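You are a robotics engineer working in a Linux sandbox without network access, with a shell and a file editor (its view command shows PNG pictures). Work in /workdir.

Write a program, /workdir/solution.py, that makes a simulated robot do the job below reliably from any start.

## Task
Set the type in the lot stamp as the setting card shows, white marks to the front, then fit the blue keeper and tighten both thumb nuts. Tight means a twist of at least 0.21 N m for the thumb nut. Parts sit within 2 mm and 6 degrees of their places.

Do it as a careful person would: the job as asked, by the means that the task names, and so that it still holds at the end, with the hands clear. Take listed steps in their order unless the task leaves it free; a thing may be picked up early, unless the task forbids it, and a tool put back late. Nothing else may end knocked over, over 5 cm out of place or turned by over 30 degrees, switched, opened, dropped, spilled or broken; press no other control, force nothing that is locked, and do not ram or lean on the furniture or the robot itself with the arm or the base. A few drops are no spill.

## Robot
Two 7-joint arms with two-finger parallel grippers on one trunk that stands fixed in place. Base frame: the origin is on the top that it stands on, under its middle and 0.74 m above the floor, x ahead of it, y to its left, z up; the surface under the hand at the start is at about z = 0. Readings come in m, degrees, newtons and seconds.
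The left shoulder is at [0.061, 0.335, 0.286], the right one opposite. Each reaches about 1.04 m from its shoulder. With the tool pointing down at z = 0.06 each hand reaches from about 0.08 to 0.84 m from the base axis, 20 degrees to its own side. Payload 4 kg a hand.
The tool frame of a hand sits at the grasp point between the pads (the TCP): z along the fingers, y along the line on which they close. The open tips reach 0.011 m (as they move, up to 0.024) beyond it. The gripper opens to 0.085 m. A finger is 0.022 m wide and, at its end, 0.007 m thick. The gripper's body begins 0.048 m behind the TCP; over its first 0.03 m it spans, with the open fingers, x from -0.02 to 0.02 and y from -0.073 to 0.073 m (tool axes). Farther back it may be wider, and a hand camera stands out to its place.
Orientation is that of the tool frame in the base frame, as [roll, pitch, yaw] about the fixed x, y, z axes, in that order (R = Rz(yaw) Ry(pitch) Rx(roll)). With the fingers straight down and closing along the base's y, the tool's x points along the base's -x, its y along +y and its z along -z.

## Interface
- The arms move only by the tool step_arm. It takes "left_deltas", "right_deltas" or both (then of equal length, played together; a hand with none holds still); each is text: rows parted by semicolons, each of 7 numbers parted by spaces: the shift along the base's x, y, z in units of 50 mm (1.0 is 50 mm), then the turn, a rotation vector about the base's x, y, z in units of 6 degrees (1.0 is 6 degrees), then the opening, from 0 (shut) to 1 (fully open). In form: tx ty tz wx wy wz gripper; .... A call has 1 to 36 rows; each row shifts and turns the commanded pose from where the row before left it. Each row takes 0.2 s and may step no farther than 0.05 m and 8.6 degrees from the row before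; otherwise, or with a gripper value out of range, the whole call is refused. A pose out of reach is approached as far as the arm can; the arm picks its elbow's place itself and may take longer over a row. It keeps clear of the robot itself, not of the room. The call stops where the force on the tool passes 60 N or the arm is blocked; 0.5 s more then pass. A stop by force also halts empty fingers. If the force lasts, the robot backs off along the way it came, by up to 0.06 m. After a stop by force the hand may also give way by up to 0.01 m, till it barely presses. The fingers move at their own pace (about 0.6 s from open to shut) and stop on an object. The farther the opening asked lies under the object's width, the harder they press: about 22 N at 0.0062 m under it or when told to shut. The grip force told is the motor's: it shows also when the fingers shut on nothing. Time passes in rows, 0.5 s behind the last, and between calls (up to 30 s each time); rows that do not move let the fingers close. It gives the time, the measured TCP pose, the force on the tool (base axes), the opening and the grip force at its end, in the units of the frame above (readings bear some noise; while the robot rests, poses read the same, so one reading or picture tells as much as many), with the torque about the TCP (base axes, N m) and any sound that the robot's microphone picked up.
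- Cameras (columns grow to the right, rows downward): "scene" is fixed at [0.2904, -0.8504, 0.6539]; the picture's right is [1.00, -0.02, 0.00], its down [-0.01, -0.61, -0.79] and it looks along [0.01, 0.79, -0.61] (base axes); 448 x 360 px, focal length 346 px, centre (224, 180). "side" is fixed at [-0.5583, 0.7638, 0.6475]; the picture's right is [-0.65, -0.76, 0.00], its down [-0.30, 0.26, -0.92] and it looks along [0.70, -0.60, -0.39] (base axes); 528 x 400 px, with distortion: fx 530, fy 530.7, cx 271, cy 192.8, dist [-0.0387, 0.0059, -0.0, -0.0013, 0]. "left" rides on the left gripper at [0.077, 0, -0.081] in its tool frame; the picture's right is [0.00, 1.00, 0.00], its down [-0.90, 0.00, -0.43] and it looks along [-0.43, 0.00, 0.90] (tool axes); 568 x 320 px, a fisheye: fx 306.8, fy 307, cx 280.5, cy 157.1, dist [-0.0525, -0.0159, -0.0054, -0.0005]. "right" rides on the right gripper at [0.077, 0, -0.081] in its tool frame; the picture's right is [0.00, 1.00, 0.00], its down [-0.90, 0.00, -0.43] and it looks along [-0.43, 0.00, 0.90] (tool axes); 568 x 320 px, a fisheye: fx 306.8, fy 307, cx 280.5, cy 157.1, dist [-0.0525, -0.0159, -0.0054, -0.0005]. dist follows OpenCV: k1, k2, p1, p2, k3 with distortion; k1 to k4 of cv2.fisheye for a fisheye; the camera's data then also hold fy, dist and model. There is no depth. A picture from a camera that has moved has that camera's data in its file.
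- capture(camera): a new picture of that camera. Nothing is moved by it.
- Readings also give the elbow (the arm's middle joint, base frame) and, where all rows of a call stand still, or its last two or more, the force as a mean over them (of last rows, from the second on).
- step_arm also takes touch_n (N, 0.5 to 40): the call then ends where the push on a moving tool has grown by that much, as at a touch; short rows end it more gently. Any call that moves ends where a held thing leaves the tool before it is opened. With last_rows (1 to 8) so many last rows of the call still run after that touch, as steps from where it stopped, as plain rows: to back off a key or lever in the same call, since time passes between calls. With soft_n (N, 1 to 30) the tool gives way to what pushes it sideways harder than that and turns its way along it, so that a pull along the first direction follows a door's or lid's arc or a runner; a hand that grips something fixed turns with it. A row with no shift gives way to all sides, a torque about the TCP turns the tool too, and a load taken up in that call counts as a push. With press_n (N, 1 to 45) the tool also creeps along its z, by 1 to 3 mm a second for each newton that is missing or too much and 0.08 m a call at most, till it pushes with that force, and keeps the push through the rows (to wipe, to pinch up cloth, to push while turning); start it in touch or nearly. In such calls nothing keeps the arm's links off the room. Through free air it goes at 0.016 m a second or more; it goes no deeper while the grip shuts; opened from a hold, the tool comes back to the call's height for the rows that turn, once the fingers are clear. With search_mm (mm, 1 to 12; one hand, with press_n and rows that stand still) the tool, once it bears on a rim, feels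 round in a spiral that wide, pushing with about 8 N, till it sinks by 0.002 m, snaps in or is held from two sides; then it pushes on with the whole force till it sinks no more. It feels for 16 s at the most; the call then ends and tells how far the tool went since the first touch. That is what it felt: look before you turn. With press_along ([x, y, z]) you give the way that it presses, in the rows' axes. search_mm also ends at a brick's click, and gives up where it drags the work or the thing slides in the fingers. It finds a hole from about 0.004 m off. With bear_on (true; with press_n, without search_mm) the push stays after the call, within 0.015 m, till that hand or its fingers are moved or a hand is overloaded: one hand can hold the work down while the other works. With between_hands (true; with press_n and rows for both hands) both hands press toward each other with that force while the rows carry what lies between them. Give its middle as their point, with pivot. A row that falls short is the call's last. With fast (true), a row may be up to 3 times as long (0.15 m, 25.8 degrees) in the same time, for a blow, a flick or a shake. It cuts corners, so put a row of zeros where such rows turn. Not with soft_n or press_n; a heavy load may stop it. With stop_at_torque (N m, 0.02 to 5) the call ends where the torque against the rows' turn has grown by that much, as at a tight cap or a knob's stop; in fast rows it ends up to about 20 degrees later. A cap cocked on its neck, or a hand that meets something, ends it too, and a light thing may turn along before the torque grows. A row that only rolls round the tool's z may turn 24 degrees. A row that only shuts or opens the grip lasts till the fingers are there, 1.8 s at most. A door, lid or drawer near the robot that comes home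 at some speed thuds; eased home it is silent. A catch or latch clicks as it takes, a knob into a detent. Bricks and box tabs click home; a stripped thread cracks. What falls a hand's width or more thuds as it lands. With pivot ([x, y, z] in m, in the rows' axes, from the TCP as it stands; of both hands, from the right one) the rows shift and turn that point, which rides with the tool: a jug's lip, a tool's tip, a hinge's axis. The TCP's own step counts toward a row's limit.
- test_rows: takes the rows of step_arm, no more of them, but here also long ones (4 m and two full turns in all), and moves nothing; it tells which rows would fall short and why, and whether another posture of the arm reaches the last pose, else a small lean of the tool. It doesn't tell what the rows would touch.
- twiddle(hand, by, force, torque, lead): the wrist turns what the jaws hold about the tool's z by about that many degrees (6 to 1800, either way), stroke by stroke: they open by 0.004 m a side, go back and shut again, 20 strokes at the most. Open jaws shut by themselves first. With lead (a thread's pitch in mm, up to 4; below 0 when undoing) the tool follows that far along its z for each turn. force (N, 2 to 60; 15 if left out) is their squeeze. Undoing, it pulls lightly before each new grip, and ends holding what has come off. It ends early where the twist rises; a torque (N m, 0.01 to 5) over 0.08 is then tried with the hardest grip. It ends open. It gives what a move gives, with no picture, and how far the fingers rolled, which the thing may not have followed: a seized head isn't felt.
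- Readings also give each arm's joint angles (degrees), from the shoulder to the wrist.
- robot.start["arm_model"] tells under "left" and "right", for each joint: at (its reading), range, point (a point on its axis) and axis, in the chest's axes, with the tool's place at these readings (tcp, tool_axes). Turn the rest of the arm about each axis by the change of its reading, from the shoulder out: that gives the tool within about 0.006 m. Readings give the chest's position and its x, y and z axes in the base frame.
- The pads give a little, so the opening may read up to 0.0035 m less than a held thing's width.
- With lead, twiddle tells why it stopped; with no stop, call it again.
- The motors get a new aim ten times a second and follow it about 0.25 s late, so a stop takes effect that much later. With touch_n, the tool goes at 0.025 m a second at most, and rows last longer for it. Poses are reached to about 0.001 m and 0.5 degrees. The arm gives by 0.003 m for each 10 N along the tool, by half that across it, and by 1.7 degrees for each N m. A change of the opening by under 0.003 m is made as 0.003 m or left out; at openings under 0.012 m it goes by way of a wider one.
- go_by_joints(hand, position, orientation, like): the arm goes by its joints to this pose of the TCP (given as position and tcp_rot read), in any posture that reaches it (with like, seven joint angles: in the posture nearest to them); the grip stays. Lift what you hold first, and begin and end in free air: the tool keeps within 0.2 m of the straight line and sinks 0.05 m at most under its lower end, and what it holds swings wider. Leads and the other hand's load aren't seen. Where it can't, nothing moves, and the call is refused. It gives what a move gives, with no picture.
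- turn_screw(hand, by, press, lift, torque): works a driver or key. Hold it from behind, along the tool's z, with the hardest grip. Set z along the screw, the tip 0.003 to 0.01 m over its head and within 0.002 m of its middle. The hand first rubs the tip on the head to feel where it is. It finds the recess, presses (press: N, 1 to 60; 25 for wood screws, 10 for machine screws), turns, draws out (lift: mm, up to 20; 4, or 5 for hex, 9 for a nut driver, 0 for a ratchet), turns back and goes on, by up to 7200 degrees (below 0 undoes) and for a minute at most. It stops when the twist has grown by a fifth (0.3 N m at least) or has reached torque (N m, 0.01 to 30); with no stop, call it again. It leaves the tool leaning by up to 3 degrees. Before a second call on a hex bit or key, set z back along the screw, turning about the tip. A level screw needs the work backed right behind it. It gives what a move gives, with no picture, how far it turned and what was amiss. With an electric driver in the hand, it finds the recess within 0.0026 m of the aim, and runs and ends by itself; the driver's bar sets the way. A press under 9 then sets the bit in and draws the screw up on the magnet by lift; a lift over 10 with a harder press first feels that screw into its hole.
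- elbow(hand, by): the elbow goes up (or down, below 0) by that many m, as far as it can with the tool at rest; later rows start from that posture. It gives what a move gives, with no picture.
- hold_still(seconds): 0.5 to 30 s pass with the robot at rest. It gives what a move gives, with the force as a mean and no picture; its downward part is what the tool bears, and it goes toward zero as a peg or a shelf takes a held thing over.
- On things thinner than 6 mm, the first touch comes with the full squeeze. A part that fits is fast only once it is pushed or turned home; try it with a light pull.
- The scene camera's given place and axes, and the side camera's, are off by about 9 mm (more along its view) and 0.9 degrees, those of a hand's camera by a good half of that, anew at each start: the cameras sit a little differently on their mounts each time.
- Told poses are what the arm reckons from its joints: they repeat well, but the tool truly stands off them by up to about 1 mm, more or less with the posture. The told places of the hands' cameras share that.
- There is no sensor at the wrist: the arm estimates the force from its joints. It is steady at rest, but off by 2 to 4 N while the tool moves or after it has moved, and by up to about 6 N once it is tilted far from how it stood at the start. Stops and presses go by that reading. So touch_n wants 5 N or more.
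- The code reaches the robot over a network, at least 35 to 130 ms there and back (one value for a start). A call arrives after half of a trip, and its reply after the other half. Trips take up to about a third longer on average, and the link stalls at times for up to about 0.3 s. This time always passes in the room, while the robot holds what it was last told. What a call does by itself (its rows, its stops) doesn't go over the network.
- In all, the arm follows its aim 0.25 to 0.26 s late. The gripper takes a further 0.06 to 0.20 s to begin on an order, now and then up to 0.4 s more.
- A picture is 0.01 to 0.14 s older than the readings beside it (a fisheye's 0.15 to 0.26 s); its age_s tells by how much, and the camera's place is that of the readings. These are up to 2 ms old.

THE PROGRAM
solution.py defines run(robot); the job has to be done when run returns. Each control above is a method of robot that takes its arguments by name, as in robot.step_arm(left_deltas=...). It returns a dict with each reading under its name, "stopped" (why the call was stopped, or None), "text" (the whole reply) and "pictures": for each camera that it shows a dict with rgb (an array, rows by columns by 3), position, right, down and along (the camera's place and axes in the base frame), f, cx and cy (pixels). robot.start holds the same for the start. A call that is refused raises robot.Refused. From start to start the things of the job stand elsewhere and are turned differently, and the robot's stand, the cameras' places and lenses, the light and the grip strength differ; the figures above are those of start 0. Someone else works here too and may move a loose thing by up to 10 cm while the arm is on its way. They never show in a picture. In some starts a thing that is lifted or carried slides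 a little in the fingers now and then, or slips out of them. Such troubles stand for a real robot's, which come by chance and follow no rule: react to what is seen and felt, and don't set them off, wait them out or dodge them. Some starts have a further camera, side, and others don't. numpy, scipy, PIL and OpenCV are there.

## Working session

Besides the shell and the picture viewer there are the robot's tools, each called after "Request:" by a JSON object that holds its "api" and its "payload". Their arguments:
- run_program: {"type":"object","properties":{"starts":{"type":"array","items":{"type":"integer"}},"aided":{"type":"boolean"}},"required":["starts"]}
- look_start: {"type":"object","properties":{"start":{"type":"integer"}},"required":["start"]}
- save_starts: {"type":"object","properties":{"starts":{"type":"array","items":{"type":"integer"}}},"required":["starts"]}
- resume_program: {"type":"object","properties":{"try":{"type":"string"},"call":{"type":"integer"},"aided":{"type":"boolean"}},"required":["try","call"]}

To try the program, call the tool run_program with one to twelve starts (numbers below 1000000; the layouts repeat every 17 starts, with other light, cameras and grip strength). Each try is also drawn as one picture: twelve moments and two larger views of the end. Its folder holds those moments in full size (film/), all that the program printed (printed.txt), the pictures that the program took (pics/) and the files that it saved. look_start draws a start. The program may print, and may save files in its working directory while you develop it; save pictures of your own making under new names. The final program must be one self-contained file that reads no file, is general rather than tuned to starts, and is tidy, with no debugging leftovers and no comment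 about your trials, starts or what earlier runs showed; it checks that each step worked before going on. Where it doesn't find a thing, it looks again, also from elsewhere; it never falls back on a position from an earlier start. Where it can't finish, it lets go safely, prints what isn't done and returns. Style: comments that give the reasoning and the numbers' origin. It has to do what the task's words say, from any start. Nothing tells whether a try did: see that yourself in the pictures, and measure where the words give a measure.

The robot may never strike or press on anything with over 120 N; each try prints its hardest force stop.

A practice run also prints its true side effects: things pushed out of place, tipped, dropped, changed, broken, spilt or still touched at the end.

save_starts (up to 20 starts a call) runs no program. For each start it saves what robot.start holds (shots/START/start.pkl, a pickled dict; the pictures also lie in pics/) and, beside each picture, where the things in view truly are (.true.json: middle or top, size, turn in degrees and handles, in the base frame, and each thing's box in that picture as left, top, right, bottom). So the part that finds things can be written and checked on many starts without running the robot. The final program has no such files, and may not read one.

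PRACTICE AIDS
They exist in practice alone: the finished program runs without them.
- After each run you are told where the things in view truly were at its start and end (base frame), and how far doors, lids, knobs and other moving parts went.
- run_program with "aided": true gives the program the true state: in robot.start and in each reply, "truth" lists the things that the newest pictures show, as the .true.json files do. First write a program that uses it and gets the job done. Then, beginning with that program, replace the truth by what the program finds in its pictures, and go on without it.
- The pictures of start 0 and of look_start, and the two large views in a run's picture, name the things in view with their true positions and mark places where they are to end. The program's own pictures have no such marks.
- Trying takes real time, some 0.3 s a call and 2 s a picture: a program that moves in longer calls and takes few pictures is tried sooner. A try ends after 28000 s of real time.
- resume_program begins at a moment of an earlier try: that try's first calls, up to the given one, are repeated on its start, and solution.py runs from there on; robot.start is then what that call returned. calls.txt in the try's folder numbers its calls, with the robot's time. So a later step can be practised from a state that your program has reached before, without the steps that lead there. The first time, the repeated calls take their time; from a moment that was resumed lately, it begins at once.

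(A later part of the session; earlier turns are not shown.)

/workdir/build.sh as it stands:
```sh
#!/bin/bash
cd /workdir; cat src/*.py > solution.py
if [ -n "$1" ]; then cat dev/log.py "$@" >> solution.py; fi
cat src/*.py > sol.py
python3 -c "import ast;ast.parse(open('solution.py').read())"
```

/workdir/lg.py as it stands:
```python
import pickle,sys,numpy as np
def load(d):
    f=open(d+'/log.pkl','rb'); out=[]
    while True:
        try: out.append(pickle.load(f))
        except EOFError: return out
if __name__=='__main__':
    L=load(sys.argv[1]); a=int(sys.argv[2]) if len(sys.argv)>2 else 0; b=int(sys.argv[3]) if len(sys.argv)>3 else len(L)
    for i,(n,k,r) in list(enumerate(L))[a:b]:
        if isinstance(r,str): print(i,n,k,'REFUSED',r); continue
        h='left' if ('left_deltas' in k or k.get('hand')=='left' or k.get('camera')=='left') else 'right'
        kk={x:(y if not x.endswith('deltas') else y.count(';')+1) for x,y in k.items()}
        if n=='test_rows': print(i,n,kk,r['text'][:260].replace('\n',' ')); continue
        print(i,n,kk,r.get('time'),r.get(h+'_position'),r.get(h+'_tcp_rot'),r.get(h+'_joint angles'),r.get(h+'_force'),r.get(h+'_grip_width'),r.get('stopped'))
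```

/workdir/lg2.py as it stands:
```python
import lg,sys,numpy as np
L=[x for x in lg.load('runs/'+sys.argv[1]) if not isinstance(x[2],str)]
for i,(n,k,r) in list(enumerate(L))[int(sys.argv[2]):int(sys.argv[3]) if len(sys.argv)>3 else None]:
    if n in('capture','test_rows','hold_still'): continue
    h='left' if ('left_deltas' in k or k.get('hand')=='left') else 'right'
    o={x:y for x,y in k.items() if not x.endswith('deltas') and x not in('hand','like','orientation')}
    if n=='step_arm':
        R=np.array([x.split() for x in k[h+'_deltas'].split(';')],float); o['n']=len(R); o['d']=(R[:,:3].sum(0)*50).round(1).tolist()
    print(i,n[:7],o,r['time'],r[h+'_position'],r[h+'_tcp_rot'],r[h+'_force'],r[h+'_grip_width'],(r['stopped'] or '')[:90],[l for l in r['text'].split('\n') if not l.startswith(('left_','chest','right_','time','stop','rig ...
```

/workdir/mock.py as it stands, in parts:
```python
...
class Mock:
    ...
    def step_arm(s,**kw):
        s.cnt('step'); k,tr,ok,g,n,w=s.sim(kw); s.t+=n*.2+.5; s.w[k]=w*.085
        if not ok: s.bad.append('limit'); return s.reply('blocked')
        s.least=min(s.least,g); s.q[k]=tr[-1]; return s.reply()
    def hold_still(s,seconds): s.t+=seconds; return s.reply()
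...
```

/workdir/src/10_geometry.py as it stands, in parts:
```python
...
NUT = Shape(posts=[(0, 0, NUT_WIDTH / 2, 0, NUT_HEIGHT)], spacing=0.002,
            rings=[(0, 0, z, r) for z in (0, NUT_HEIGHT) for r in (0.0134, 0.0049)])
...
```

```bash
cd /workdir && sed -i '/^REPLAY=/d' dev/job1.py && ./build.sh dev/trace.py dev/job1.py && python3 lay.py | head -60; ls runs | tail -8
```

```text
[[-175.0, 175.0], [-126.0, 126.0], [-175.0, 175.0], [2.0, 145.0], [-175.0, 175.0], [-117.0, 117.0], [-175.0, 175.0]] [[-175.0, 175.0], [-126.0, 126.0], [-175.0, 175.0], [2.0, 145.0], [-175.0, 175.0], [-117.0, 117.0], [-175.0, 175.0]]
0 C [ 0.38 -0.03] -90 L (-0.37,-0.31) R (0.30,-0.31) | spa(0.46,-0.01)89 spa(-0.03,-0.11)94 kee(0.11,-0.18)172 nut(0.21,-0.09) nut(0.29,-0.09)
1 C [0.32 0.02] -90 L (-0.32,-0.26) R (0.35,-0.26) | spa(0.49,-0.05)162 spa(0.29,-0.16)34 kee(-0.05,-0.18)162 car(0.12,0.23)179 nut(0.13,-0.14) nut(0.33,-0.09)
2 C [ 0.38 -0.03] -90 L (-0.37,-0.31) R (0.30,-0.31) | spa(0.43,-0.03)173 spa(0.31,0.11)173 kee(-0.04,-0.21)174 car(-0.12,0.19)175 nut(0.12,-0.10) nut(0.21,-0.05)
3 C [ 0.38 -0.03] -90 L (-0.37,-0.31) R (0.30,-0.31) | spa(0.12,-0.09)163 spa(0.13,-0.15)0 kee(-0.03,-0.19)23 car(-0.00,0.18)179 nut(0.24,-0.02) nut(0.35,-0.04)
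4 C [0.32 0.02] -90 L (-0.32,-0.26) R (0.35,-0.26) | spa(0.22,-0.12)165 spa(0.34,-0.12)171 kee(0.11,-0.20)10 car(0.01,0.20)178 nut(0.16,-0.06) nut(0.28,-0.06)
5 C [ 0.38 -0.13] -90 L (-0.47,-0.31) R (0.21,-0.31) | spa(0.32,-0.00)60 spa(0.18,-0.16)122 kee(-0.04,-0.11)13 car(-0.10,0.19)6 nut(0.17,-0.06) nut(0.31,-0.05)
6 C [ 0.38 -0.08] -90 L (-0.42,-0.31) R (0.26,-0.31) | spa(0.00,0.11)40 spa(0.24,-0.02)12 kee(-0.01,-0.13)23 nut(0.17,-0.15) nut(0.27,-0.16)
7 C [ 0.38 -0.03] -90 L (-0.37,-0.31) R (0.30,-0.31) | spa(0.26,-0.16)129 spa(0.14,-0.12)62 kee(-0.03,-0.17)11 nut(0.22,-0.10) nut(0.26,-0.03)
8 C [ 0.38 -0.03] -90 L (-0.37,-0.31) R (0.30,-0.31) | spa(0.41,0.16)0 spa(0.18,-0.01)2 kee(0.03,-0.14)172 nut(0.23,-0.06) nut(0.25,-0.13)
9 C [0.38 0.02] -90 L (-0.32,-0.31) R (0.35,-0.31) | spa(0.01,0.07)23 spa(0.17,-0.09)35 kee(-0.02,-0.17)20 car(0.11,0.24)176 nut(0.21,-0.14) nut(0.29,-0.11)
10 C [0.39 0.14] -135 L (0.09,-0.37) R (0.56,0.10) | spa(0.35,-0.07)4 spa(0.34,-0.03)175 kee(-0.09,-0.26)144 car(0.05,0.20)4 nut(0.17,-0.08) nut(0.23,-0.14)
11 C [ 0.38 -0.13] -90 L (-0.47,-0.31) R (0.21,-0.31) | spa(0.12,-0.11)102 spa(0.18,0.08)62 kee(0.06,-0.12)12 car(-0.03,0.21)178 nut(0.11,-0.20) nut(0.30,-0.17)
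12 C [ 0.32 -0.13] -90 L (-0.47,-0.26) R (0.21,-0.26) | spa(0.23,0.12)60 spa(0.42,-0.04)15 kee(-0.02,-0.16)19 car(-0.01,0.24)177 nut(0.16,-0.18) nut(0.33,-0.11)
13 C [ 0.38 -0.13] -90 L (-0.47,-0.31) R (0.21,-0.31) | spa(0.32,0.19)8 spa(0.23,0.12)110 kee(0.02,-0.21)44 nut(0.16,-0.09) nut(0.35,-0.05)
14 C [ 0.38 -0.03] -90 L (-0.37,-0.31) R (0.30,-0.31) | spa(0.41,-0.14)55 spa(0.04,-0.09)82 kee(-0.09,-0.19)9 nut(0.15,-0.08) nut(0.23,-0.22)
15 C [ 0.38 -0.03] -90 L (-0.37,-0.31) R (0.30,-0.31) | spa(0.23,-0.16)143 spa(0.50,-0.01)75 kee(-0.02,-0.17)7 car(-0.06,0.21)170 nut(0.20,-0.07) nut(0.32,-0.06)
16 C [ 0.38 -0.13] -90 L (-0.47,-0.31) R (0.21,-0.31) | spa(0.26,-0.16)147 spa(0.09,0.06)65 kee(-0.20,-0.25)12 car(0.07,0.22)2 nut(0.14,-0.07) nut(0.34,-0.08)
013_start3
014_start2
015_start2
016_start2
017_start2
018_start2
019_start2
020_start2
```

Request:
{"api": "run_program", "payload": {"starts": [2]}}

```text
start 2: the program ran to its end; ended at 808 s after 445 calls; force stops 0; side effects: none; picture: runs/021_start2/film.png
truly, at the start (base frame, m): letter p type middle [0.405, -0.288, 0.027], turned -90.0 degrees; figure seven type middle [0.405, 0.354, 0.027], turned -90.0 degrees; brass spacer middle [0.341, -0.463, 0.017], turned 83.0 degrees; figure two type middle [0.295, 0.312, 0.027], turned -90.0 degrees; figure five type middle [0.295, 0.186, 0.027], turned -90.0 degrees; figure four type middle [0.295, 0.228, 0.027], turned -90.0 degrees; figure three type middle [0.295, 0.27, 0.027], turned -90.0 degrees; brass spacer middle [0.484, -0.338, 0.017], turned 83.0 degrees; letter g type middle [0.405, 0.228, 0.027], turned -90.0 degrees; letter r type middle [0.405, -0.33, 0.027], turned -90.0 degrees; letter k type middle [0.405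, -0.246, 0.027], turned -90.0 degrees; figure one type middle [0.295, 0.354, 0.027], turned -90.0 degrees; keeper plate middle [0.166, 0.009, 0.004], turned 84.0 degrees; thumb nut middle [0.278, -0.147, 0.008], turned -53.0 degrees; thumb nut middle [0.329, -0.236, 0.008], turned -44.0 degrees; setting card middle [0.563, 0.087, 0.133], turned -95.0 degrees
truly, at the end (base frame, m): letter p type middle [0.375, -0.124, 0.039], turned -90.0 degrees; figure seven type middle [0.375, -0.106, 0.039], turned -90.0 degrees; brass spacer middle [0.375, -0.089, 0.037], turned -90.0 degrees; figure two type middle [0.375, -0.072, 0.039], turned -90.0 degrees; figure five type middle [0.375, -0.055, 0.039], turned -90.0 degrees; figure four type middle [0.375, -0.039, 0.039], turned -90.0 degrees; figure three type middle [0.375, -0.021, 0.039], turned -90.0 degrees; brass spacer middle [0.375, -0.004, 0.037], turned -90.0 degrees; letter g type middle [0.375, 0.012, 0.039], turned -90.0 degrees; letter r type middle [0.375, 0.029, 0.039], turned -90.0 degrees; letter k type middle [0.375, 0.046, 0.039], turned -90.0 degrees; figure one type middle [0.375, 0.064, 0.039], turned -90.0 degrees; keeper plate middle [0.375, -0.03, 0.05], turned -90.0 degrees; thumb nut middle [0.375, 0.092, 0.062], turned -157.0 degrees; thumb nut middle [0.329, -0.236, 0.008], turned -44.0 degrees; letter j type middle [0.405, 0.186, 0.027], turned -90.0 degrees
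 -0.25 66.51|-0.0 0.2 0.1) load (-2.91 0.09 -38.69|0.0 0.2 0.0) F [1.0, 4.1, -1.8]
 547.9 #382 sight 0.68 0.76 (-0.55 0.03 15.72|0.0 0.5 -0.0) load (-3.24 0.46 -38.68|0.0 0.5 -0.0) F [0.3, 3.0, -0.9]
 552.0 #385 sight 0.00 0.82 (0.30 0.42 0.10|0.1 -0.1 0.0) load (-3.13 0.18 -38.68|-0.0 0.4 0.1) F [-0.9, 1.6, 0.2]
== 13 0
 562.9 #391 confirm 0.90 (-40.4 -208.8 0.0|173.5 0.0)
 567.3 #395 confirm 0.84 (-40.4 -208.4 0.0|173.5 0.0)
 572.1 #398 width 0.044
 580.1 #402 sight 0.00 0.78 (-0.17 0.06 56.70|-0.1 -0.2 0.4) load (0.10 0.14 -23.20|0.0 -0.1 0.1) F [-0.2, 1.2, -7.0]
 582.4 #405 sight 0.00 0.75 (-0.35 0.15 24.60|0.0 0.1 0.0) load (0.06 0.20 -23.20|0.0 0.1 0.1) F [1.0, 1.8, -4.4]
 587.6 #408 sight 0.00 0.96 (-0.05 0.06 0.50|0.0 0.4 -0.0) load (0.01 0.21 -23.20|0.0 0.3 0.1) F [1.9, 0.7, -4.8]
== 14 0
 596.2 #414 confirm 0.93 (116.6 -96.5 0.0|85.1 0.0)
 600.4 #418 confirm 0.98 (116.9 -96.5 0.0|85.0 0.0)
 605.2 #421 width 0.0273
 610.6 #425 sight 0.00 1.00 (0.17 -0.38 40.20|-0.1 -0.1 0.3) load (-0.11 0.19 -31.50|0.0 -0.1 -0.0) F [0.2, 2.9, -2.3]
 612.8 #428 sight 0.00 1.00 (-0.28 -0.12 16.10|-0.1 -0.2 -0.1) load (-0.06 0.25 -31.50|0.0 -0.2 -0.0) F [-0.6, 3.6, -2.4]
 616.3 #431 sight 0.00 1.00 (-0.21 0.57 8.00|-0.1 -0.4 -0.2) load (0.00 0.24 -31.50|0.0 -0.4 -0.0) F [0.9, 3.4, 0.9]
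    ['time: 675.7', 'right_position: [0.3756, 0.0924, 0.0919]', 'right_tcp_rot: [179.2, -0.2, -150.0]', 'right_force: [-1.2, 1.7, -1.5]', 'right_mean force: [-1.17, 1.52, -1.54]', 'right_moment: [-0.36, -0.27, -0.03]', 'right_grip_width: 0.0412', 'right_gripper_force: 0.0', 'right_joint angles: [75.4, 46.6, 39.7, 87.9, -34.2, 58.0, -175.8]', 'fingers rolled: 780.0', 'strokes: 5']
    ['time: 748.4', 'right_position: [0.3745, 0.0925, 0.089]', 'right_tcp_rot: [-179.9, 0.0, -150.0]', 'right_force: [0.1, 1.4, -0.4]', 'right_mean force: [0.58, 1.64, -0.44]', 'right_moment: [-0.28, 0.02, -0.07]', 'right_grip_width: 0.0412', 'right_gripper_force: 0.1', 'right_joint angles: [76.9, 47.4, 41.5, 87.9, -35.0, 58.2, -175.7]', 'fingers rolled: 900.0', 'strokes: 6']
    ['time: 801.5', 'right_position: [0.3753, 0.0927, 0.0876]', 'right_tcp_rot: [180.0, 0.7, -51.7]', 'right_force: [-1.8, 3.5, 0.0]', 'right_mean force: [-1.94, 3.76, 0.01]', 'right_moment: [-0.46, -0.28, -0.02]', 'right_grip_width: 0.0412', 'right_gripper_force: 0.1', 'right_joint angles: [62.0, 42.7, 15.5, 87.6, -14.3, 51.5, -93.2]', 'fingers rolled: 501.0', 'strokes: 5', 'stopped: the twist at the wrist rose to the torque asked for']
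```

View /workdir/runs/021_start2/film.png

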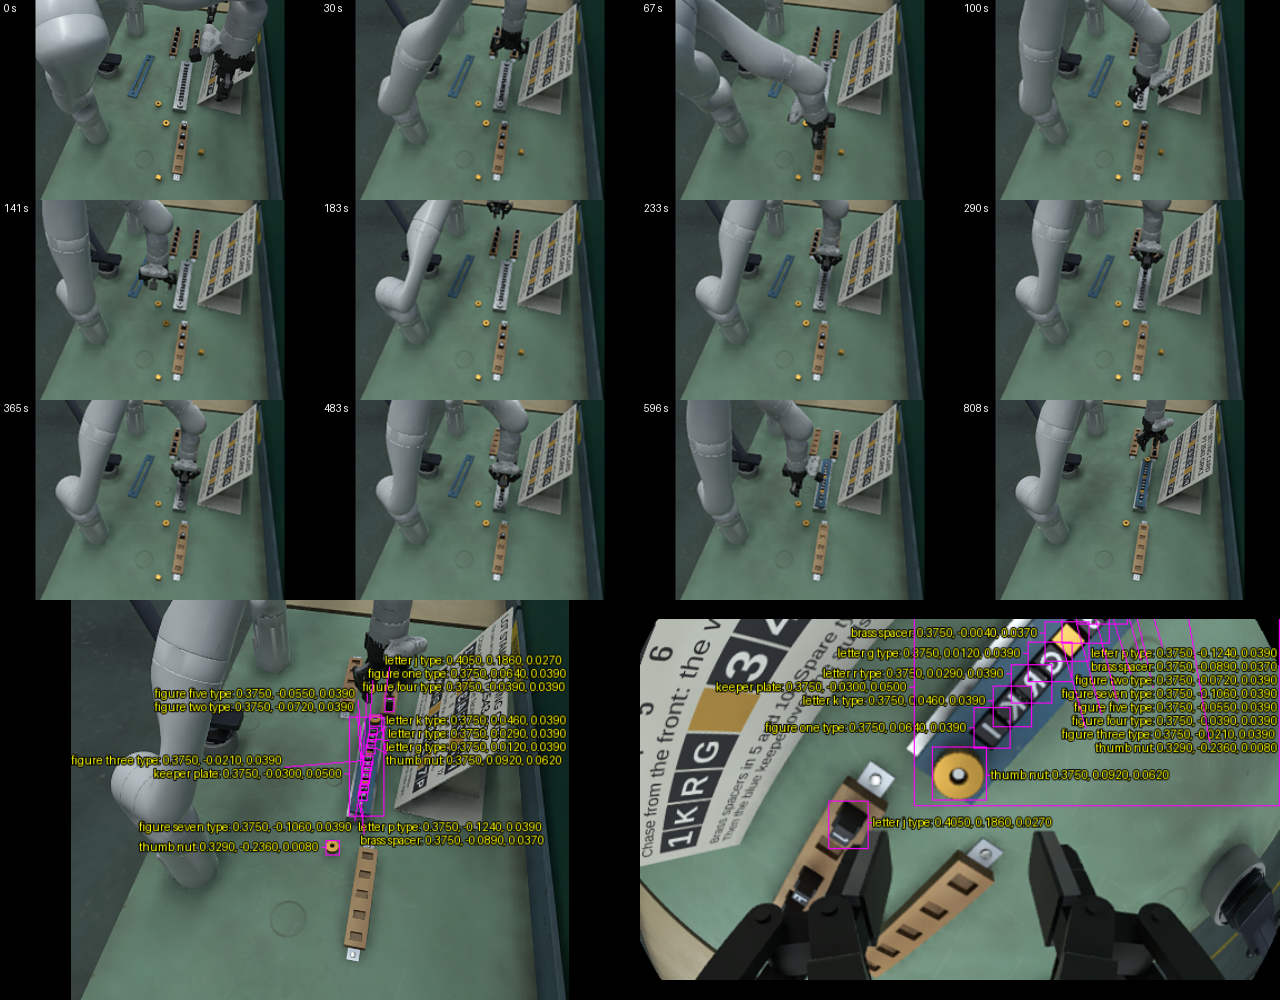

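```bash
cd /workdir && python3 lg2.py 021_start2 425; ls runs/021_start2; python3 - <<'E'
import lg
L=[x for x in lg.load('runs/021_start2') if not isinstance(x[2],str)]
for n,k,r in L:
    if n=='twiddle': print(k, r['text'], r.keys()); print()
E
```

```text
426 step_ar {'n': 2, 'd': [-0.1, -0.1, -23.8]} 611.6 [0.3747, 0.092, 0.1013] [179.9, 0.0, -90.0] [-0.3, 3.6, -2.1] 0.0273  
429 step_ar {'touch_n': 10, 'n': 15, 'd': [-0.0, -0.1, -29.0]} 615.2 [0.3753, 0.092, 0.0935] [179.9, 0.0, -90.0] [1.2, 3.4, 1.1] 0.0273 stopped in row 8 (right hand): the force on the tool changed by as much as was asked; the  
432 twiddle {'by': 1800, 'lead': 1.25, 'torque': 0.3} 675.7 [0.3756, 0.0924, 0.0919] [179.2, -0.2, -150.0] [-1.2, 1.7, -1.5] 0.0412  ['fingers rolled: 780.0', 'strokes: 5']
435 twiddle {'by': 1800, 'lead': 1.25, 'torque': 0.3} 748.4 [0.3745, 0.0925, 0.089] [-179.9, 0.0, -150.0] [0.1, 1.4, -0.4] 0.0412  ['fingers rolled: 900.0', 'strokes: 6']
438 twiddle {'by': 1800, 'lead': 1.25, 'torque': 0.3} 801.5 [0.3753, 0.0927, 0.0876] [180.0, 0.7, -51.7] [-1.8, 3.5, 0.0] 0.0412 the twist at the wrist rose to the torque asked for ['fingers rolled: 501.0', 'strokes: 5']
441 step_ar {'n': 3, 'd': [0.0, 0.0, 0.0]} 804.1 [0.3753, 0.0927, 0.0876] [180.0, 0.7, -51.7] [-1.8, 3.8, 0.0] 0.0521  
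442 step_ar {'n': 4, 'd': [0.0, 0.0, 30.0]} 805.5 [0.3751, 0.0927, 0.1179] [-179.9, 0.7, -51.7] [-1.2, 2.5, -1.8] 0.0521  
443 step_ar {'n': 3, 'd': [-0.2, -0.0, 40.2]} 806.7 [0.3744, 0.0927, 0.1585] [-179.9, 0.7, -51.6] [0.4, 3.6, -1.0] 0.0521  
calls.txt
film
film.png
log.pkl
pics
printed.txt
solution.py
{'hand': 'right', 'by': 1800, 'lead': 1.25, 'torque': 0.3} time: 675.7
left_position: [0.1638, 0.716, 0.3603]
left_tcp_rot: [180.0, -0.3, -78.3]
left_force: [1.1, 0.3, -1.0]
left_mean force: [1.12, 0.48, -0.83]
left_moment: [-0.01, -0.05, -0.01]
left_grip_width: 0.0853
left_gripper_force: 0.1
left_joint angles: [-75.8, 12.1, -0.7, 83.0, 0.0, 85.2, 153.4]
left_elbow: [0.076, 0.4161, 0.697]
right_position: [0.3756, 0.0924, 0.0919]
right_tcp_rot: [179.2, -0.2, -150.0]
right_force: [-1.2, 1.7, -1.5]
right_mean force: [-1.17, 1.52, -1.54]
right_moment: [-0.36, -0.27, -0.03]
right_grip_width: 0.0412
right_gripper_force: 0.0
right_joint angles: [75.4, 46.6, 39.7, 87.9, -34.2, 58.0, -175.8]
right_elbow: [0.1449, -0.033, 0.572]
chest position: [0.0, 0.0, 0.2856]
chest axes: [[1.0, 0.0, 0.0], [0.0, 1.0, 0.0], [0.0, 0.0, 1.0]]
fingers rolled: 780.0
strokes: 5 dict_keys(['stopped', 'text', 'time', 'left_position', 'left_tcp_rot', 'left_force', 'left_mean force', 'left_moment', 'left_grip_width', 'left_gripper_force', 'left_joint angles', 'left_elbow', 'right_position', 'right_tcp_rot', 'right_force', 'right_mean force', 'right_moment', 'right_grip_width', 'right_gripper_force', 'right_joint angles', 'right_elbow', 'chest position', 'chest axes', 'fingers rolled', 'strokes', 'pictures'])

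{'hand': 'right', 'by': 1800, 'lead': 1.25, 'torque': 0.3} time: 748.4
left_position: [0.1638, 0.716, 0.3603]
left_tcp_rot: [180.0, -0.3, -78.3]
left_force: [1.2, 0.5, -0.9]
left_mean force: [1.2, 0.65, -0.85]
left_moment: [-0.04, -0.02, -0.03]
left_grip_width: 0.0853
left_gripper_force: 0.0
left_joint angles: [-75.8, 12.1, -0.7, 83.0, 0.0, 85.2, 153.4]
left_elbow: [0.076, 0.4161, 0.697]
right_position: [0.3745, 0.0925, 0.089]
right_tcp_rot: [-179.9, 0.0, -150.0]
right_force: [0.1, 1.4, -0.4]
right_mean force: [0.58, 1.64, -0.44]
right_moment: [-0.28, 0.02, -0.07]
right_grip_width: 0.0412
right_gripper_force: 0.1
right_joint angles: [76.9, 47.4, 41.5, 87.9, -35.0, 58.2, -175.7]
right_elbow: [0.138, -0.027, 0.5671]
chest position: [0.0, 0.0, 0.2856]
chest axes: [[1.0, 0.0, 0.0], [0.0, 1.0, 0.0], [0.0, 0.0, 1.0]]
fingers rolled: 900.0
strokes: 6 dict_keys(['stopped', 'text', 'time', 'left_position', 'left_tcp_rot', 'left_force', 'left_mean force', 'left_moment', 'left_grip_width', 'left_gripper_force', 'left_joint angles', 'left_elbow', 'right_position', 'right_tcp_rot', 'right_force', 'right_mean force', 'right_moment', 'right_grip_width', 'right_gripper_force', 'right_joint angles', 'right_elbow', 'chest position', 'chest axes', 'fingers rolled', 'strokes', 'pictures'])

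{'hand': 'right', 'by': 1800, 'lead': 1.25, 'torque': 0.3} time: 801.5
left_position: [0.1638, 0.716, 0.3603]
left_tcp_rot: [180.0, -0.3, -78.3]
left_force: [1.0, 0.5, -0.8]
left_mean force: [1.17, 0.67, -0.76]
left_moment: [-0.03, -0.06, -0.03]
left_grip_width: 0.0853
left_gripper_force: 0.0
left_joint angles: [-75.8, 12.1, -0.7, 83.0, 0.0, 85.2, 153.4]
left_elbow: [0.076, 0.4161, 0.697]
right_position: [0.3753, 0.0927, 0.0876]
right_tcp_rot: [180.0, 0.7, -51.7]
right_force: [-1.8, 3.5, 0.0]
right_mean force: [-1.94, 3.76, 0.01]
right_moment: [-0.46, -0.28, -0.02]
right_grip_width: 0.0412
right_gripper_force: 0.1
right_joint angles: [62.0, 42.7, 15.5, 87.6, -14.3, 51.5, -93.2]
right_elbow: [0.2, -0.0798, 0.5939]
chest position: [0.0, 0.0, 0.2856]
chest axes: [[1.0, 0.0, 0.0], [0.0, 1.0, 0.0], [0.0, 0.0, 1.0]]
fingers rolled: 501.0
strokes: 5
stopped: the twist at the wrist rose to the torque asked for dict_keys(['stopped', 'text', 'time', 'left_position', 'left_tcp_rot', 'left_force', 'left_mean force', 'left_moment', 'left_grip_width', 'left_gripper_force', 'left_joint angles', 'left_elbow', 'right_position', 'right_tcp_rot', 'right_force', 'right_mean force', 'right_moment', 'right_grip_width', 'right_gripper_force', 'right_joint angles', 'right_elbow', 'chest position', 'chest axes', 'fingers rolled', 'strokes', 'pictures'])
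```

```bash
cd /workdir
cat > solution.py <<'E'
import numpy as np
def run(robot):
    def show(t,r): print(t,r['time'],r['right_position'],r['right_tcp_rot'],r['right_force'],r['right_moment'],r['right_grip_width'],r['right_gripper_force'],r['stopped'])
    show('s',robot.start)
    r=robot.step_arm(right_deltas=';'.join(['0 0 0 0 0 0 0']*4)); show('grip',r)
    r=robot.hold_still(seconds=1); show('hold',r)
    m0=r['right_moment'][2]
    for k in range(14):
        r=robot.step_arm(right_deltas='0 0 0 0 0 -0.1667 0;0 0 0 0 0 0 0;0 0 0 0 0 0 0'); show(k,r)
        if abs(r['right_moment'][2]-m0)>.45: break
    for k in range(4):
        r=robot.step_arm(right_deltas='0 0 0 0 0 0.1667 0;0 0 0 0 0 0 0;0 0 0 0 0 0 0'); show(k,r)
        if abs(r['right_moment'][2]-m0)<.05: break
    r=robot.step_arm(right_deltas=';'.join(['0 0 0 0 0 0 0.5']*4)); show('open',r)
    print(r['text'])
E
tail -12 runs/021_start2/calls.txt | cut -c1-200
```

```text
434 676.9 s capture
435 748.4 s twiddle
436 749.5 s hold_still
437 749.6 s capture
438 801.5 s twiddle
439 802.7 s hold_still
440 802.8 s capture
441 804.1 s step_arm
442 805.5 s step_arm
443 806.7 s step_arm
444 807.8 s hold_still
445 807.9 s capture
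```

Request:
{"api": "resume_program", "payload": {"try": "021_start2", "call": 440}}

```text
start 2: the program ran to its end; ended at 825 s after 18 calls; force stops 0; side effects: none; picture: runs/022_start2/film.png
truly, at the start (base frame, m): letter p type middle [0.405, -0.288, 0.027], turned -90.0 degrees; figure seven type middle [0.405, 0.354, 0.027], turned -90.0 degrees; brass spacer middle [0.341, -0.463, 0.017], turned 83.0 degrees; figure two type middle [0.295, 0.312, 0.027], turned -90.0 degrees; figure five type middle [0.295, 0.186, 0.027], turned -90.0 degrees; figure four type middle [0.295, 0.228, 0.027], turned -90.0 degrees; figure three type middle [0.295, 0.27, 0.027], turned -90.0 degrees; brass spacer middle [0.484, -0.338, 0.017], turned 83.0 degrees; letter g type middle [0.405, 0.228, 0.027], turned -90.0 degrees; letter r type middle [0.405, -0.33, 0.027], turned -90.0 degrees; letter k type middle [0.405, -0.246, 0.027], turned -90.0 degrees; figure one type middle [0.295, 0.354, 0.027], turned -90.0 degrees; keeper plate middle [0.166, 0.009, 0.004], turned 84.0 degrees; thumb nut middle [0.278, -0.147, 0.008], turned -53.0 degrees; thumb nut middle [0.329, -0.236, 0.008], turned -44.0 degrees; setting card middle [0.563, 0.087, 0.133], turned -95.0 degrees
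truly, at the end (base frame, m): letter p type middle [0.375, -0.124, 0.039], turned -90.0 degrees; figure seven type middle [0.375, -0.106, 0.039], turned -90.0 degrees; brass spacer middle [0.375, -0.089, 0.037], turned -90.0 degrees; figure two type middle [0.375, -0.072, 0.039], turned -90.0 degrees; figure five type middle [0.375, -0.055, 0.039], turned -90.0 degrees; figure four type middle [0.375, -0.039, 0.039], turned -90.0 degrees; figure three type middle [0.375, -0.021, 0.039], turned -90.0 degrees; brass spacer middle [0.375, -0.004, 0.037], turned -90.0 degrees; letter g type middle [0.375, 0.012, 0.039], turned -90.0 degrees; letter r type middle [0.375, 0.029, 0.039], turned -90.0 degrees; letter k type middle [0.375, 0.046, 0.039], turned -90.0 degrees; figure one type middle [0.375, 0.064, 0.039], turned -90.0 degrees; keeper plate middle [0.375, -0.03, 0.05], turned -90.0 degrees; thumb nut middle [0.375, 0.092, 0.062], turned -166.0 degrees; thumb nut middle [0.329, -0.236, 0.008], turned -44.0 degrees; letter j type middle [0.405, 0.186, 0.027], turned -90.0 degrees
, 0.7, -52.3] [-2.5, 3.4, 1.8] [-0.62, -0.18, 0.31] 0.0267 43.5 None
1 808.4 [0.375, 0.0928, 0.0877] [-180.0, 0.7, -53.3] [-1.6, 4.0, 1.0] [-0.71, 0.06, 0.29] 0.0273 43.5 None
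2 809.6 [0.375, 0.0928, 0.0876] [-180.0, 0.7, -54.5] [-1.2, 5.1, 2.8] [-0.94, 0.04, 0.12] 0.0273 43.5 None
3 810.8 [0.3751, 0.0929, 0.0876] [179.9, 0.7, -55.3] [-1.5, 3.4, 3.3] [-0.55, -0.26, 0.22] 0.0273 43.6 None
4 811.9 [0.375, 0.0929, 0.0876] [179.9, 0.7, -56.3] [0.5, 3.7, 1.2] [-0.46, -0.18, 0.07] 0.0273 43.8 None
5 813.1 [0.3751, 0.0929, 0.0876] [179.9, 0.7, -57.4] [-0.5, 4.3, 1.9] [-0.82, 0.04, 0.26] 0.0273 44.1 None
6 814.3 [0.375, 0.0929, 0.0876] [179.9, 0.8, -58.1] [-0.3, 4.3, 1.4] [-0.81, 0.1, 0.24] 0.0273 43.6 None
7 815.4 [0.375, 0.0929, 0.0876] [180.0, 0.8, -59.3] [0.1, 4.5, 1.3] [-0.77, 0.19, 0.26] 0.0273 43.8 None
8 816.6 [0.3751, 0.093, 0.0875] [179.9, 0.8, -60.3] [-0.6, 2.7, 2.5] [-0.47, -0.13, 0.39] 0.0273 43.8 None
9 817.8 [0.3751, 0.093, 0.0875] [179.9, 0.8, -61.4] [0.7, 3.6, 0.9] [-0.53, -0.15, 0.24] 0.0273 43.7 None
10 818.9 [0.3751, 0.093, 0.0875] [179.9, 0.8, -62.1] [0.5, 3.9, 0.8] [-0.58, -0.18, 0.21] 0.0273 43.9 None
11 820.1 [0.3751, 0.093, 0.0875] [-180.0, 0.8, -63.0] [1.0, 4.2, 0.5] [-0.65, 0.25, 0.25] 0.0273 43.5 None
12 821.3 [0.3751, 0.093, 0.0874] [179.9, 0.8, -64.2] [1.0, 4.1, 1.0] [-0.48, -0.02, 0.34] 0.0273 43.3 None
13 822.4 [0.3751, 0.093, 0.0874] [179.9, 0.8, -65.1] [0.3, 4.5, 1.0] [-0.66, 0.2, 0.28] 0.0273 43.9 None
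0 823.6 [0.3751, 0.093, 0.0874] [180.0, 0.8, -65.0] [0.2, 4.5, 0.8] [-0.62, 0.15, 0.01] 0.0273 43.8 None
open 825.4 [0.3751, 0.093, 0.0874] [179.9, 0.8, -65.0] [-1.2, 4.4, 1.0] [-0.59, -0.14, -0.05] 0.0425 0.0 None
time: 825.4
left_position: [0.1638, 0.7161, 0.3604]
left_tcp_rot: [-180.0, -0.3, -78.3]
left_force: [1.2, 0.7, -1.0]
left_mean force: [1.11, 0.63, -0.79]
left_moment: [-0.08, -0.02, -0.03]
left_grip_width: 0.0853
left_gripper_force: 0.1
left_joint angles: [-75.8, 12.1, -0.7, 83.0, 0.0, 85.2, 153.4]
left_elbow: [0.076, 0.4161, 0.697]
right_position: [0.3751, 0.093, 0.0874]
right_tcp_rot: [179.9, 0.8, -65.0]
right_force: [-1.2, 4.4, 1.0]
right_mean force: [-0.92, 4.34, 0.91]
right_moment: [-0.59, -0.14, -0.05]
right_grip_width: 0.0425
right_gripper_force: 0.0
right_joint angles: [64.0, 43.0, 18.9, 87.8, -17.4, 51.8, -104.0]
right_elbow: [0.1921, -0.073, 0.5921]
right joints allow a turn about the tool's z of: [100.0, -340.0]
chest position: [0.0, 0.0, 0.2856]
chest axes: [[1.0, 0.0, 0.0], [0.0, 1.0, 0.0], [0.0, 0.0, 1.0]]
```

```bash
cd /workdir && cat > solution.py <<'E'
import numpy as np
def run(robot):
    def nut():
        r=robot.capture(camera='scene'); 
        return [(t.get('turned',t.get('turn')),t['middle'][2]) for t in r['truth'] if 'nut' in t['name'] and t['middle'][2]>.03]+[(t.get('turned',t.get('turn'))) for t in r['truth'] if 'keeper' in t['name']]
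    def show(t,r):
        M=[r['right_moment'][2]]+[robot.hold_still(seconds=.5)['right_moment'][2] for _ in range(4)]
        print(t,r['right_tcp_rot'][2],M,r['right_grip_width'],r['stopped'] or '',r.get('sound',''),nut())
    print(robot.capture(camera='scene')['truth'][-3:])
    r=robot.step_arm(right_deltas=';'.join(['0 0 0 0 0 0 0']*4)); show('grip',r)
    for k in range(18):
        r=robot.step_arm(right_deltas='0 0 0 0 0 -0.3333 0;0 0 0 0 0 -0.3333 0;0 0 0 0 0 -0.1667 0;0 0 0 0 0 0 0'); show(k,r)
    r=robot.step_arm(right_deltas=';'.join(['0 0 0 0 0 0 0.5']*4)); show('open',r)
E
```

```text
(no output)
```

Request:
{"api": "resume_program", "payload": {"try": "021_start2", "call": 440, "aided": true}}

```text
start 2: the program crashed; ended at 809 s after 7 calls; force stops 0; side effects: ls nut0 is still touched; picture: runs/023_start2/film.png
truly, at the start (base frame, m): letter p type middle [0.405, -0.288, 0.027], turned -90.0 degrees; figure seven type middle [0.405, 0.354, 0.027], turned -90.0 degrees; brass spacer middle [0.341, -0.463, 0.017], turned 83.0 degrees; figure two type middle [0.295, 0.312, 0.027], turned -90.0 degrees; figure five type middle [0.295, 0.186, 0.027], turned -90.0 degrees; figure four type middle [0.295, 0.228, 0.027], turned -90.0 degrees; figure three type middle [0.295, 0.27, 0.027], turned -90.0 degrees; brass spacer middle [0.484, -0.338, 0.017], turned 83.0 degrees; letter g type middle [0.405, 0.228, 0.027], turned -90.0 degrees; letter r type middle [0.405, -0.33, 0.027], turned -90.0 degrees; letter k type middle [0.405, -0.246, 0.027], turned -90.0 degrees; figure one type middle [0.295, 0.354, 0.027], turned -90.0 degrees; keeper plate middle [0.166, 0.009, 0.004], turned 84.0 degrees; thumb nut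 middle [0.278, -0.147, 0.008], turned -53.0 degrees; thumb nut middle [0.329, -0.236, 0.008], turned -44.0 degrees; setting card middle [0.563, 0.087, 0.133], turned -95.0 degrees
truly, at the end (base frame, m): letter p type middle [0.375, -0.124, 0.039], turned -90.0 degrees; figure seven type middle [0.375, -0.106, 0.039], turned -90.0 degrees; brass spacer middle [0.375, -0.089, 0.037], turned -90.0 degrees; figure two type middle [0.375, -0.072, 0.039], turned -90.0 degrees; figure five type middle [0.375, -0.055, 0.039], turned -90.0 degrees; figure four type middle [0.375, -0.039, 0.039], turned -90.0 degrees; figure three type middle [0.375, -0.021, 0.039], turned -90.0 degrees; brass spacer middle [0.375, -0.004, 0.037], turned -90.0 degrees; letter g type middle [0.375, 0.012, 0.039], turned -90.0 degrees; letter r type middle [0.375, 0.029, 0.039], turned -90.0 degrees; letter k type middle [0.375, 0.046, 0.039], turned -90.0 degrees; figure one type middle [0.375, 0.064, 0.039], turned -90.0 degrees; keeper plate middle [0.375, -0.03, 0.05], turned -90.0 degrees; thumb nut middle [0.375, 0.092, 0.062], turned -157.0 degrees; thumb nut middle [0.329, -0.236, 0.008], turned -44.0 degrees; letter j type middle [0.405, 0.186, 0.027], turned -90.0 degrees
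[{'name': 'thumb nut', 'centre': [0.375, 0.092, 0.062], 'size': [0.028, 0.028, 0.016], 'yaw': -157.0, 'tilt': 0, 'foot_top_z': [0.054, 0.07]}, {'name': 'thumb nut', 'centre': [0.329, -0.236, 0.008], 'size': [0.028, 0.028, 0.016], 'yaw': -44.0, 'tilt': 0, 'foot_top_z': [0.0, 0.016]}, {'name': 'letter j type', 'centre': [0.405, 0.186, 0.027], 'size': [0.014, 0.02, 0.039], 'yaw': -90.0, 'tilt': 0, 'foot_top_z': [0.008, 0.047]}]
Traceback (most recent call last):
  File "solution.py", line 10, in run
    r=robot.step_arm(right_deltas=';'.join(['0 0 0 0 0 0 0']*4)); show('grip',r)
                                                                  ~~~~^^^^^^^^^^
  File "solution.py", line 8, in show
    print(t,r['right_tcp_rot'][2],M,r['right_grip_width'],r['stopped'] or '',r.get('sound',''),nut())
                                                                                               ~~~^^
  File "solution.py", line 5, in nut
    return [(t.get('turned',t.get('turn')),t['middle'][2]) for t in r['truth'] if 'nut' in t['name'] and t['middle'][2]>.03]+[(t.get('turned',t.get('turn'))) for t in r['truth'] if 'keeper' in t['name']]
                                                                                                         ~^^^^^^^^^^
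KeyError: 'middle'
```

```bash
cd /workdir && sed -i "s/t.get('turned',t.get('turn'))/t['yaw']/g; s/t\['middle'\]/t['centre']/g; /print(robot.capture/d" solution.py
```

```text
(no output)
```

Request:
{"api": "resume_program", "payload": {"try": "021_start2", "call": 440, "aided": true}}

```text
start 2: the program ran to its end; ended at 920 s after 120 calls; force stops 0; side effects: none; picture: runs/024_start2/film.png
truly, at the start (base frame, m): letter p type middle [0.405, -0.288, 0.027], turned -90.0 degrees; figure seven type middle [0.405, 0.354, 0.027], turned -90.0 degrees; brass spacer middle [0.341, -0.463, 0.017], turned 83.0 degrees; figure two type middle [0.295, 0.312, 0.027], turned -90.0 degrees; figure five type middle [0.295, 0.186, 0.027], turned -90.0 degrees; figure four type middle [0.295, 0.228, 0.027], turned -90.0 degrees; figure three type middle [0.295, 0.27, 0.027], turned -90.0 degrees; brass spacer middle [0.484, -0.338, 0.017], turned 83.0 degrees; letter g type middle [0.405, 0.228, 0.027], turned -90.0 degrees; letter r type middle [0.405, -0.33, 0.027], turned -90.0 degrees; letter k type middle [0.405, -0.246, 0.027], turned -90.0 degrees; figure one type middle [0.295, 0.354, 0.027], turned -90.0 degrees; keeper plate middle [0.166, 0.009, 0.004], turned 84.0 degrees; thumb nut middle [0.278, -0.147, 0.008], turned -53.0 degrees; thumb nut middle [0.329, -0.236, 0.008], turned -44.0 degrees; setting card middle [0.563, 0.087, 0.133], turned -95.0 degrees
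truly, at the end (base frame, m): letter p type middle [0.375, -0.124, 0.039], turned -90.0 degrees; figure seven type middle [0.375, -0.106, 0.039], turned -90.0 degrees; brass spacer middle [0.375, -0.089, 0.037], turned -90.0 degrees; figure two type middle [0.375, -0.072, 0.039], turned -90.0 degrees; figure five type middle [0.375, -0.055, 0.039], turned -90.0 degrees; figure four type middle [0.375, -0.039, 0.039], turned -90.0 degrees; figure three type middle [0.375, -0.021, 0.039], turned -90.0 degrees; brass spacer middle [0.375, -0.004, 0.037], turned -90.0 degrees; letter g type middle [0.375, 0.012, 0.039], turned -90.0 degrees; letter r type middle [0.375, 0.029, 0.039], turned -90.0 degrees; letter k type middle [0.375, 0.046, 0.039], turned -90.0 degrees; figure one type middle [0.375, 0.064, 0.039], turned -90.0 degrees; keeper plate middle [0.375, -0.03, 0.05], turned -90.0 degrees; thumb nut middle [0.375, 0.092, 0.062], turned -172.0 degrees; thumb nut middle [0.329, -0.236, 0.008], turned -44.0 degrees; letter j type middle [0.405, 0.186, 0.027], turned -90.0 degrees
grip -51.7 [-0.1, -0.07, 0.14, -0.01, -0.17] 0.0267   [(-157.0, 0.062), -90.0]
0 -56.2 [0.31, 0.19, 0.12, 0.05, 0.0] 0.0273   [(-160.0, 0.062), -90.0]
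1 -61.2 [0.36, 0.08, -0.07, -0.08, 0.01] 0.0273   [(-164.0, 0.062), -90.0]
2 -65.8 [0.5, 0.07, 0.23, 0.25, 0.04] 0.0273   [(-167.0, 0.062), -90.0]
3 -70.8 [0.37, -0.04, 0.07, 0.21, 0.21] 0.0276   [(-168.0, 0.062), -90.0]
4 -76.2 [0.28, 0.02, 0.23, -0.21, 0.07] 0.0279   [(-169.0, 0.062), -90.0]
5 -81.7 [0.29, -0.13, 0.16, -0.2, 0.13] 0.0279   [(-169.0, 0.062), -90.0]
6 -86.7 [0.08, -0.27, -0.17, -0.25, -0.22] 0.0276   [(-169.0, 0.062), -90.0]
7 -91.5 [0.08, 0.04, -0.12, -0.19, -0.08] 0.0273   [(-169.0, 0.062), -90.0]
8 -95.9 [0.39, 0.28, 0.07, -0.06, -0.1] 0.0273   [(-169.0, 0.062), -90.0]
9 -101.0 [0.35, 0.1, -0.04, 0.17, 0.1] 0.0276   [(-170.0, 0.062), -90.0]
10 -106.3 [0.12, 0.14, 0.09, -0.27, -0.2] 0.0279   [(-170.0, 0.062), -90.0]
11 -111.3 [0.23, 0.21, -0.13, -0.04, 0.04] 0.0279   [(-171.0, 0.062), -90.0]
12 -116.4 [0.1, -0.15, -0.13, -0.05, -0.3] 0.0276   [(-171.0, 0.062), -90.0]
13 -121.6 [-0.05, -0.36, -0.03, -0.41, -0.05] 0.0276   [(-170.0, 0.062), -90.0]
14 -126.3 [0.4, 0.05, 0.22, 0.03, -0.01] 0.0273   [(-171.0, 0.062), -90.0]
15 -130.8 [0.57, 0.26, 0.18, 0.33, 0.39] 0.0276   [(-172.0, 0.062), -90.0]
16 -136.1 [0.45, 0.15, 0.17, 0.18, 0.31] 0.0276   [(-172.0, 0.062), -90.0]
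17 -141.3 [0.23, -0.05, 0.1, 0.16, 0.09] 0.0279   [(-172.0, 0.062), -90.0]
open -142.1 [-0.1, -0.11, -0.1, -0.11, -0.1] 0.0428   [(-172.0, 0.062), -90.0]
```

```bash
cd /workdir && cat runs/024_start2/printed.txt
```

```text
grip -51.7 [-0.1, -0.07, 0.14, -0.01, -0.17] 0.0267   [(-157.0, 0.062), -90.0]
0 -56.2 [0.31, 0.19, 0.12, 0.05, 0.0] 0.0273   [(-160.0, 0.062), -90.0]
1 -61.2 [0.36, 0.08, -0.07, -0.08, 0.01] 0.0273   [(-164.0, 0.062), -90.0]
2 -65.8 [0.5, 0.07, 0.23, 0.25, 0.04] 0.0273   [(-167.0, 0.062), -90.0]
3 -70.8 [0.37, -0.04, 0.07, 0.21, 0.21] 0.0276   [(-168.0, 0.062), -90.0]
4 -76.2 [0.28, 0.02, 0.23, -0.21, 0.07] 0.0279   [(-169.0, 0.062), -90.0]
5 -81.7 [0.29, -0.13, 0.16, -0.2, 0.13] 0.0279   [(-169.0, 0.062), -90.0]
6 -86.7 [0.08, -0.27, -0.17, -0.25, -0.22] 0.0276   [(-169.0, 0.062), -90.0]
7 -91.5 [0.08, 0.04, -0.12, -0.19, -0.08] 0.0273   [(-169.0, 0.062), -90.0]
8 -95.9 [0.39, 0.28, 0.07, -0.06, -0.1] 0.0273   [(-169.0, 0.062), -90.0]
9 -101.0 [0.35, 0.1, -0.04, 0.17, 0.1] 0.0276   [(-170.0, 0.062), -90.0]
10 -106.3 [0.12, 0.14, 0.09, -0.27, -0.2] 0.0279   [(-170.0, 0.062), -90.0]
11 -111.3 [0.23, 0.21, -0.13, -0.04, 0.04] 0.0279   [(-171.0, 0.062), -90.0]
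12 -116.4 [0.1, -0.15, -0.13, -0.05, -0.3] 0.0276   [(-171.0, 0.062), -90.0]
13 -121.6 [-0.05, -0.36, -0.03, -0.41, -0.05] 0.0276   [(-170.0, 0.062), -90.0]
14 -126.3 [0.4, 0.05, 0.22, 0.03, -0.01] 0.0273   [(-171.0, 0.062), -90.0]
15 -130.8 [0.57, 0.26, 0.18, 0.33, 0.39] 0.0276   [(-172.0, 0.062), -90.0]
16 -136.1 [0.45, 0.15, 0.17, 0.18, 0.31] 0.0276   [(-172.0, 0.062), -90.0]
17 -141.3 [0.23, -0.05, 0.1, 0.16, 0.09] 0.0279   [(-172.0, 0.062), -90.0]
open -142.1 [-0.1, -0.11, -0.1, -0.11, -0.1] 0.0428   [(-172.0, 0.062), -90.0]
```

```bash
cd /workdir && cat > solution.py <<'E'
import numpy as np
def run(robot):
    def nut():
        r=robot.capture(camera='scene'); 
        return [(t['yaw'],t['centre'][2]) for t in r['truth'] if 'nut' in t['name'] and t['centre'][2]>.03]+[(t['yaw'],t['centre']) for t in r['truth'] if 'keeper' in t['name']]
    for T in (.1,.15,.2,.25,.3,.3,.35,.4,.4,.5,.6,.7,.8,1.0,1.3):
        r=robot.twiddle(hand='right',by=90,torque=T,lead=1.25)
        print(T,r['time'],r['right_tcp_rot'][2],r['right_position'],r['fingers rolled'],r['strokes'],r['stopped'],[l for l in r['text'].split('\n') if 'sound' in l or 'heard' in l],nut())
E
```

```text
(no output)
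```

Request:
{"api": "resume_program", "payload": {"try": "021_start2", "call": 440, "aided": true}}

```text
start 2: the program ran to its end; ended at 1003 s after 30 calls; force stops 0; side effects: none; picture: runs/025_start2/film.png
truly, at the start (base frame, m): letter p type middle [0.405, -0.288, 0.027], turned -90.0 degrees; figure seven type middle [0.405, 0.354, 0.027], turned -90.0 degrees; brass spacer middle [0.341, -0.463, 0.017], turned 83.0 degrees; figure two type middle [0.295, 0.312, 0.027], turned -90.0 degrees; figure five type middle [0.295, 0.186, 0.027], turned -90.0 degrees; figure four type middle [0.295, 0.228, 0.027], turned -90.0 degrees; figure three type middle [0.295, 0.27, 0.027], turned -90.0 degrees; brass spacer middle [0.484, -0.338, 0.017], turned 83.0 degrees; letter g type middle [0.405, 0.228, 0.027], turned -90.0 degrees; letter r type middle [0.405, -0.33, 0.027], turned -90.0 degrees; letter k type middle [0.405, -0.246, 0.027], turned -90.0 degrees; figure one type middle [0.295, 0.354, 0.027], turned -90.0 degrees; keeper plate middle [0.166, 0.009, 0.004], turned 84.0 degrees; thumb nut middle [0.278, -0.147, 0.008], turned -53.0 degrees; thumb nut middle [0.329, -0.236, 0.008], turned -44.0 degrees; setting card middle [0.563, 0.087, 0.133], turned -95.0 degrees
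truly, at the end (base frame, m): letter p type middle [0.375, -0.124, 0.039], turned -90.0 degrees; figure seven type middle [0.375, -0.106, 0.039], turned -90.0 degrees; brass spacer middle [0.375, -0.089, 0.037], turned -89.0 degrees; figure two type middle [0.375, -0.072, 0.039], turned -90.0 degrees; figure five type middle [0.375, -0.055, 0.039], turned -90.0 degrees; figure four type middle [0.375, -0.039, 0.039], turned -90.0 degrees; figure three type middle [0.375, -0.021, 0.039], turned -90.0 degrees; brass spacer middle [0.375, -0.004, 0.037], turned -90.0 degrees; letter g type middle [0.375, 0.012, 0.039], turned -90.0 degrees; letter r type middle [0.375, 0.029, 0.039], turned -90.0 degrees; letter k type middle [0.375, 0.047, 0.039], turned -90.0 degrees; figure one type middle [0.375, 0.064, 0.039], turned -90.0 degrees; keeper plate middle [0.374, -0.03, 0.05], turned -90.0 degrees; thumb nut middle [0.375, 0.092, 0.062], turned -172.0 degrees; thumb nut middle [0.329, -0.236, 0.008], turned -44.0 degrees; letter j type middle [0.405, 0.186, 0.027], turned -90.0 degrees
0.1 814.1 -51.8 [0.3752, 0.0924, 0.0876] 0.0 2 the twist at the wrist rose to the torque asked for [] [(-157.0, 0.062), (-90.0, [0.375, -0.03, 0.05])]
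0.15 825.2 -52.9 [0.3752, 0.0924, 0.0874] 0.0 2 the twist at the wrist rose to the torque asked for [] [(-158.0, 0.062), (-90.0, [0.375, -0.03, 0.05])]
0.2 836.3 -53.6 [0.3752, 0.0925, 0.0871] 0.0 2 the twist at the wrist rose to the torque asked for [] [(-159.0, 0.062), (-90.0, [0.375, -0.03, 0.05])]
0.25 847.8 -54.6 [0.375, 0.0928, 0.0869] 0.0 2 the twist at the wrist rose to the torque asked for [] [(-160.0, 0.062), (-90.0, [0.375, -0.03, 0.05])]
0.3 859.2 -55.6 [0.3749, 0.093, 0.0867] 0.0 2 the twist at the wrist rose to the torque asked for [] [(-161.0, 0.062), (-90.0, [0.375, -0.03, 0.05])]
0.3 870.8 -57.9 [0.3748, 0.0932, 0.0866] 1.0 2 the twist at the wrist rose to the torque asked for [] [(-163.0, 0.062), (-90.0, [0.375, -0.03, 0.05])]
0.35 882.3 -61.0 [0.3747, 0.0933, 0.0865] 1.0 2 the twist at the wrist rose to the torque asked for [] [(-166.0, 0.062), (-90.0, [0.375, -0.03, 0.05])]
0.4 893.9 -64.2 [0.3746, 0.0933, 0.0862] 1.0 2 the twist at the wrist rose to the torque asked for [] [(-168.0, 0.062), (-90.0, [0.375, -0.03, 0.05])]
0.4 905.6 -68.0 [0.3745, 0.0941, 0.0863] 1.0 2 the twist at the wrist rose to the torque asked for [] [(-168.0, 0.062), (-90.0, [0.375, -0.03, 0.05])]
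0.5 921.6 -97.0 [0.3757, 0.0923, 0.0857] 90.0 2 None [] [(-169.0, 0.062), (-90.0, [0.375, -0.03, 0.05])]
0.6 933.2 -98.8 [0.3754, 0.0924, 0.0856] 1.0 2 the twist at the wrist rose to the torque asked for [] [(-169.0, 0.062), (-90.0, [0.375, -0.03, 0.05])]
0.7 947.3 -128.5 [0.3753, 0.0919, 0.0859] 90.0 2 None [] [(-170.0, 0.062), (-90.0, [0.374, -0.03, 0.05])]
0.8 968.7 -97.6 [0.3757, 0.0919, 0.0855] 90.0 2 None [] [(-171.0, 0.062), (-90.0, [0.375, -0.03, 0.05])]
1.0 982.8 -127.0 [0.3757, 0.0928, 0.0857] 90.0 2 None [] [(-171.0, 0.062), (-90.0, [0.374, -0.03, 0.05])]
1.3 1003.3 -96.1 [0.3753, 0.0919, 0.0863] 90.0 2 None [] [(-172.0, 0.062), (-90.0, [0.374, -0.03, 0.05])]
```

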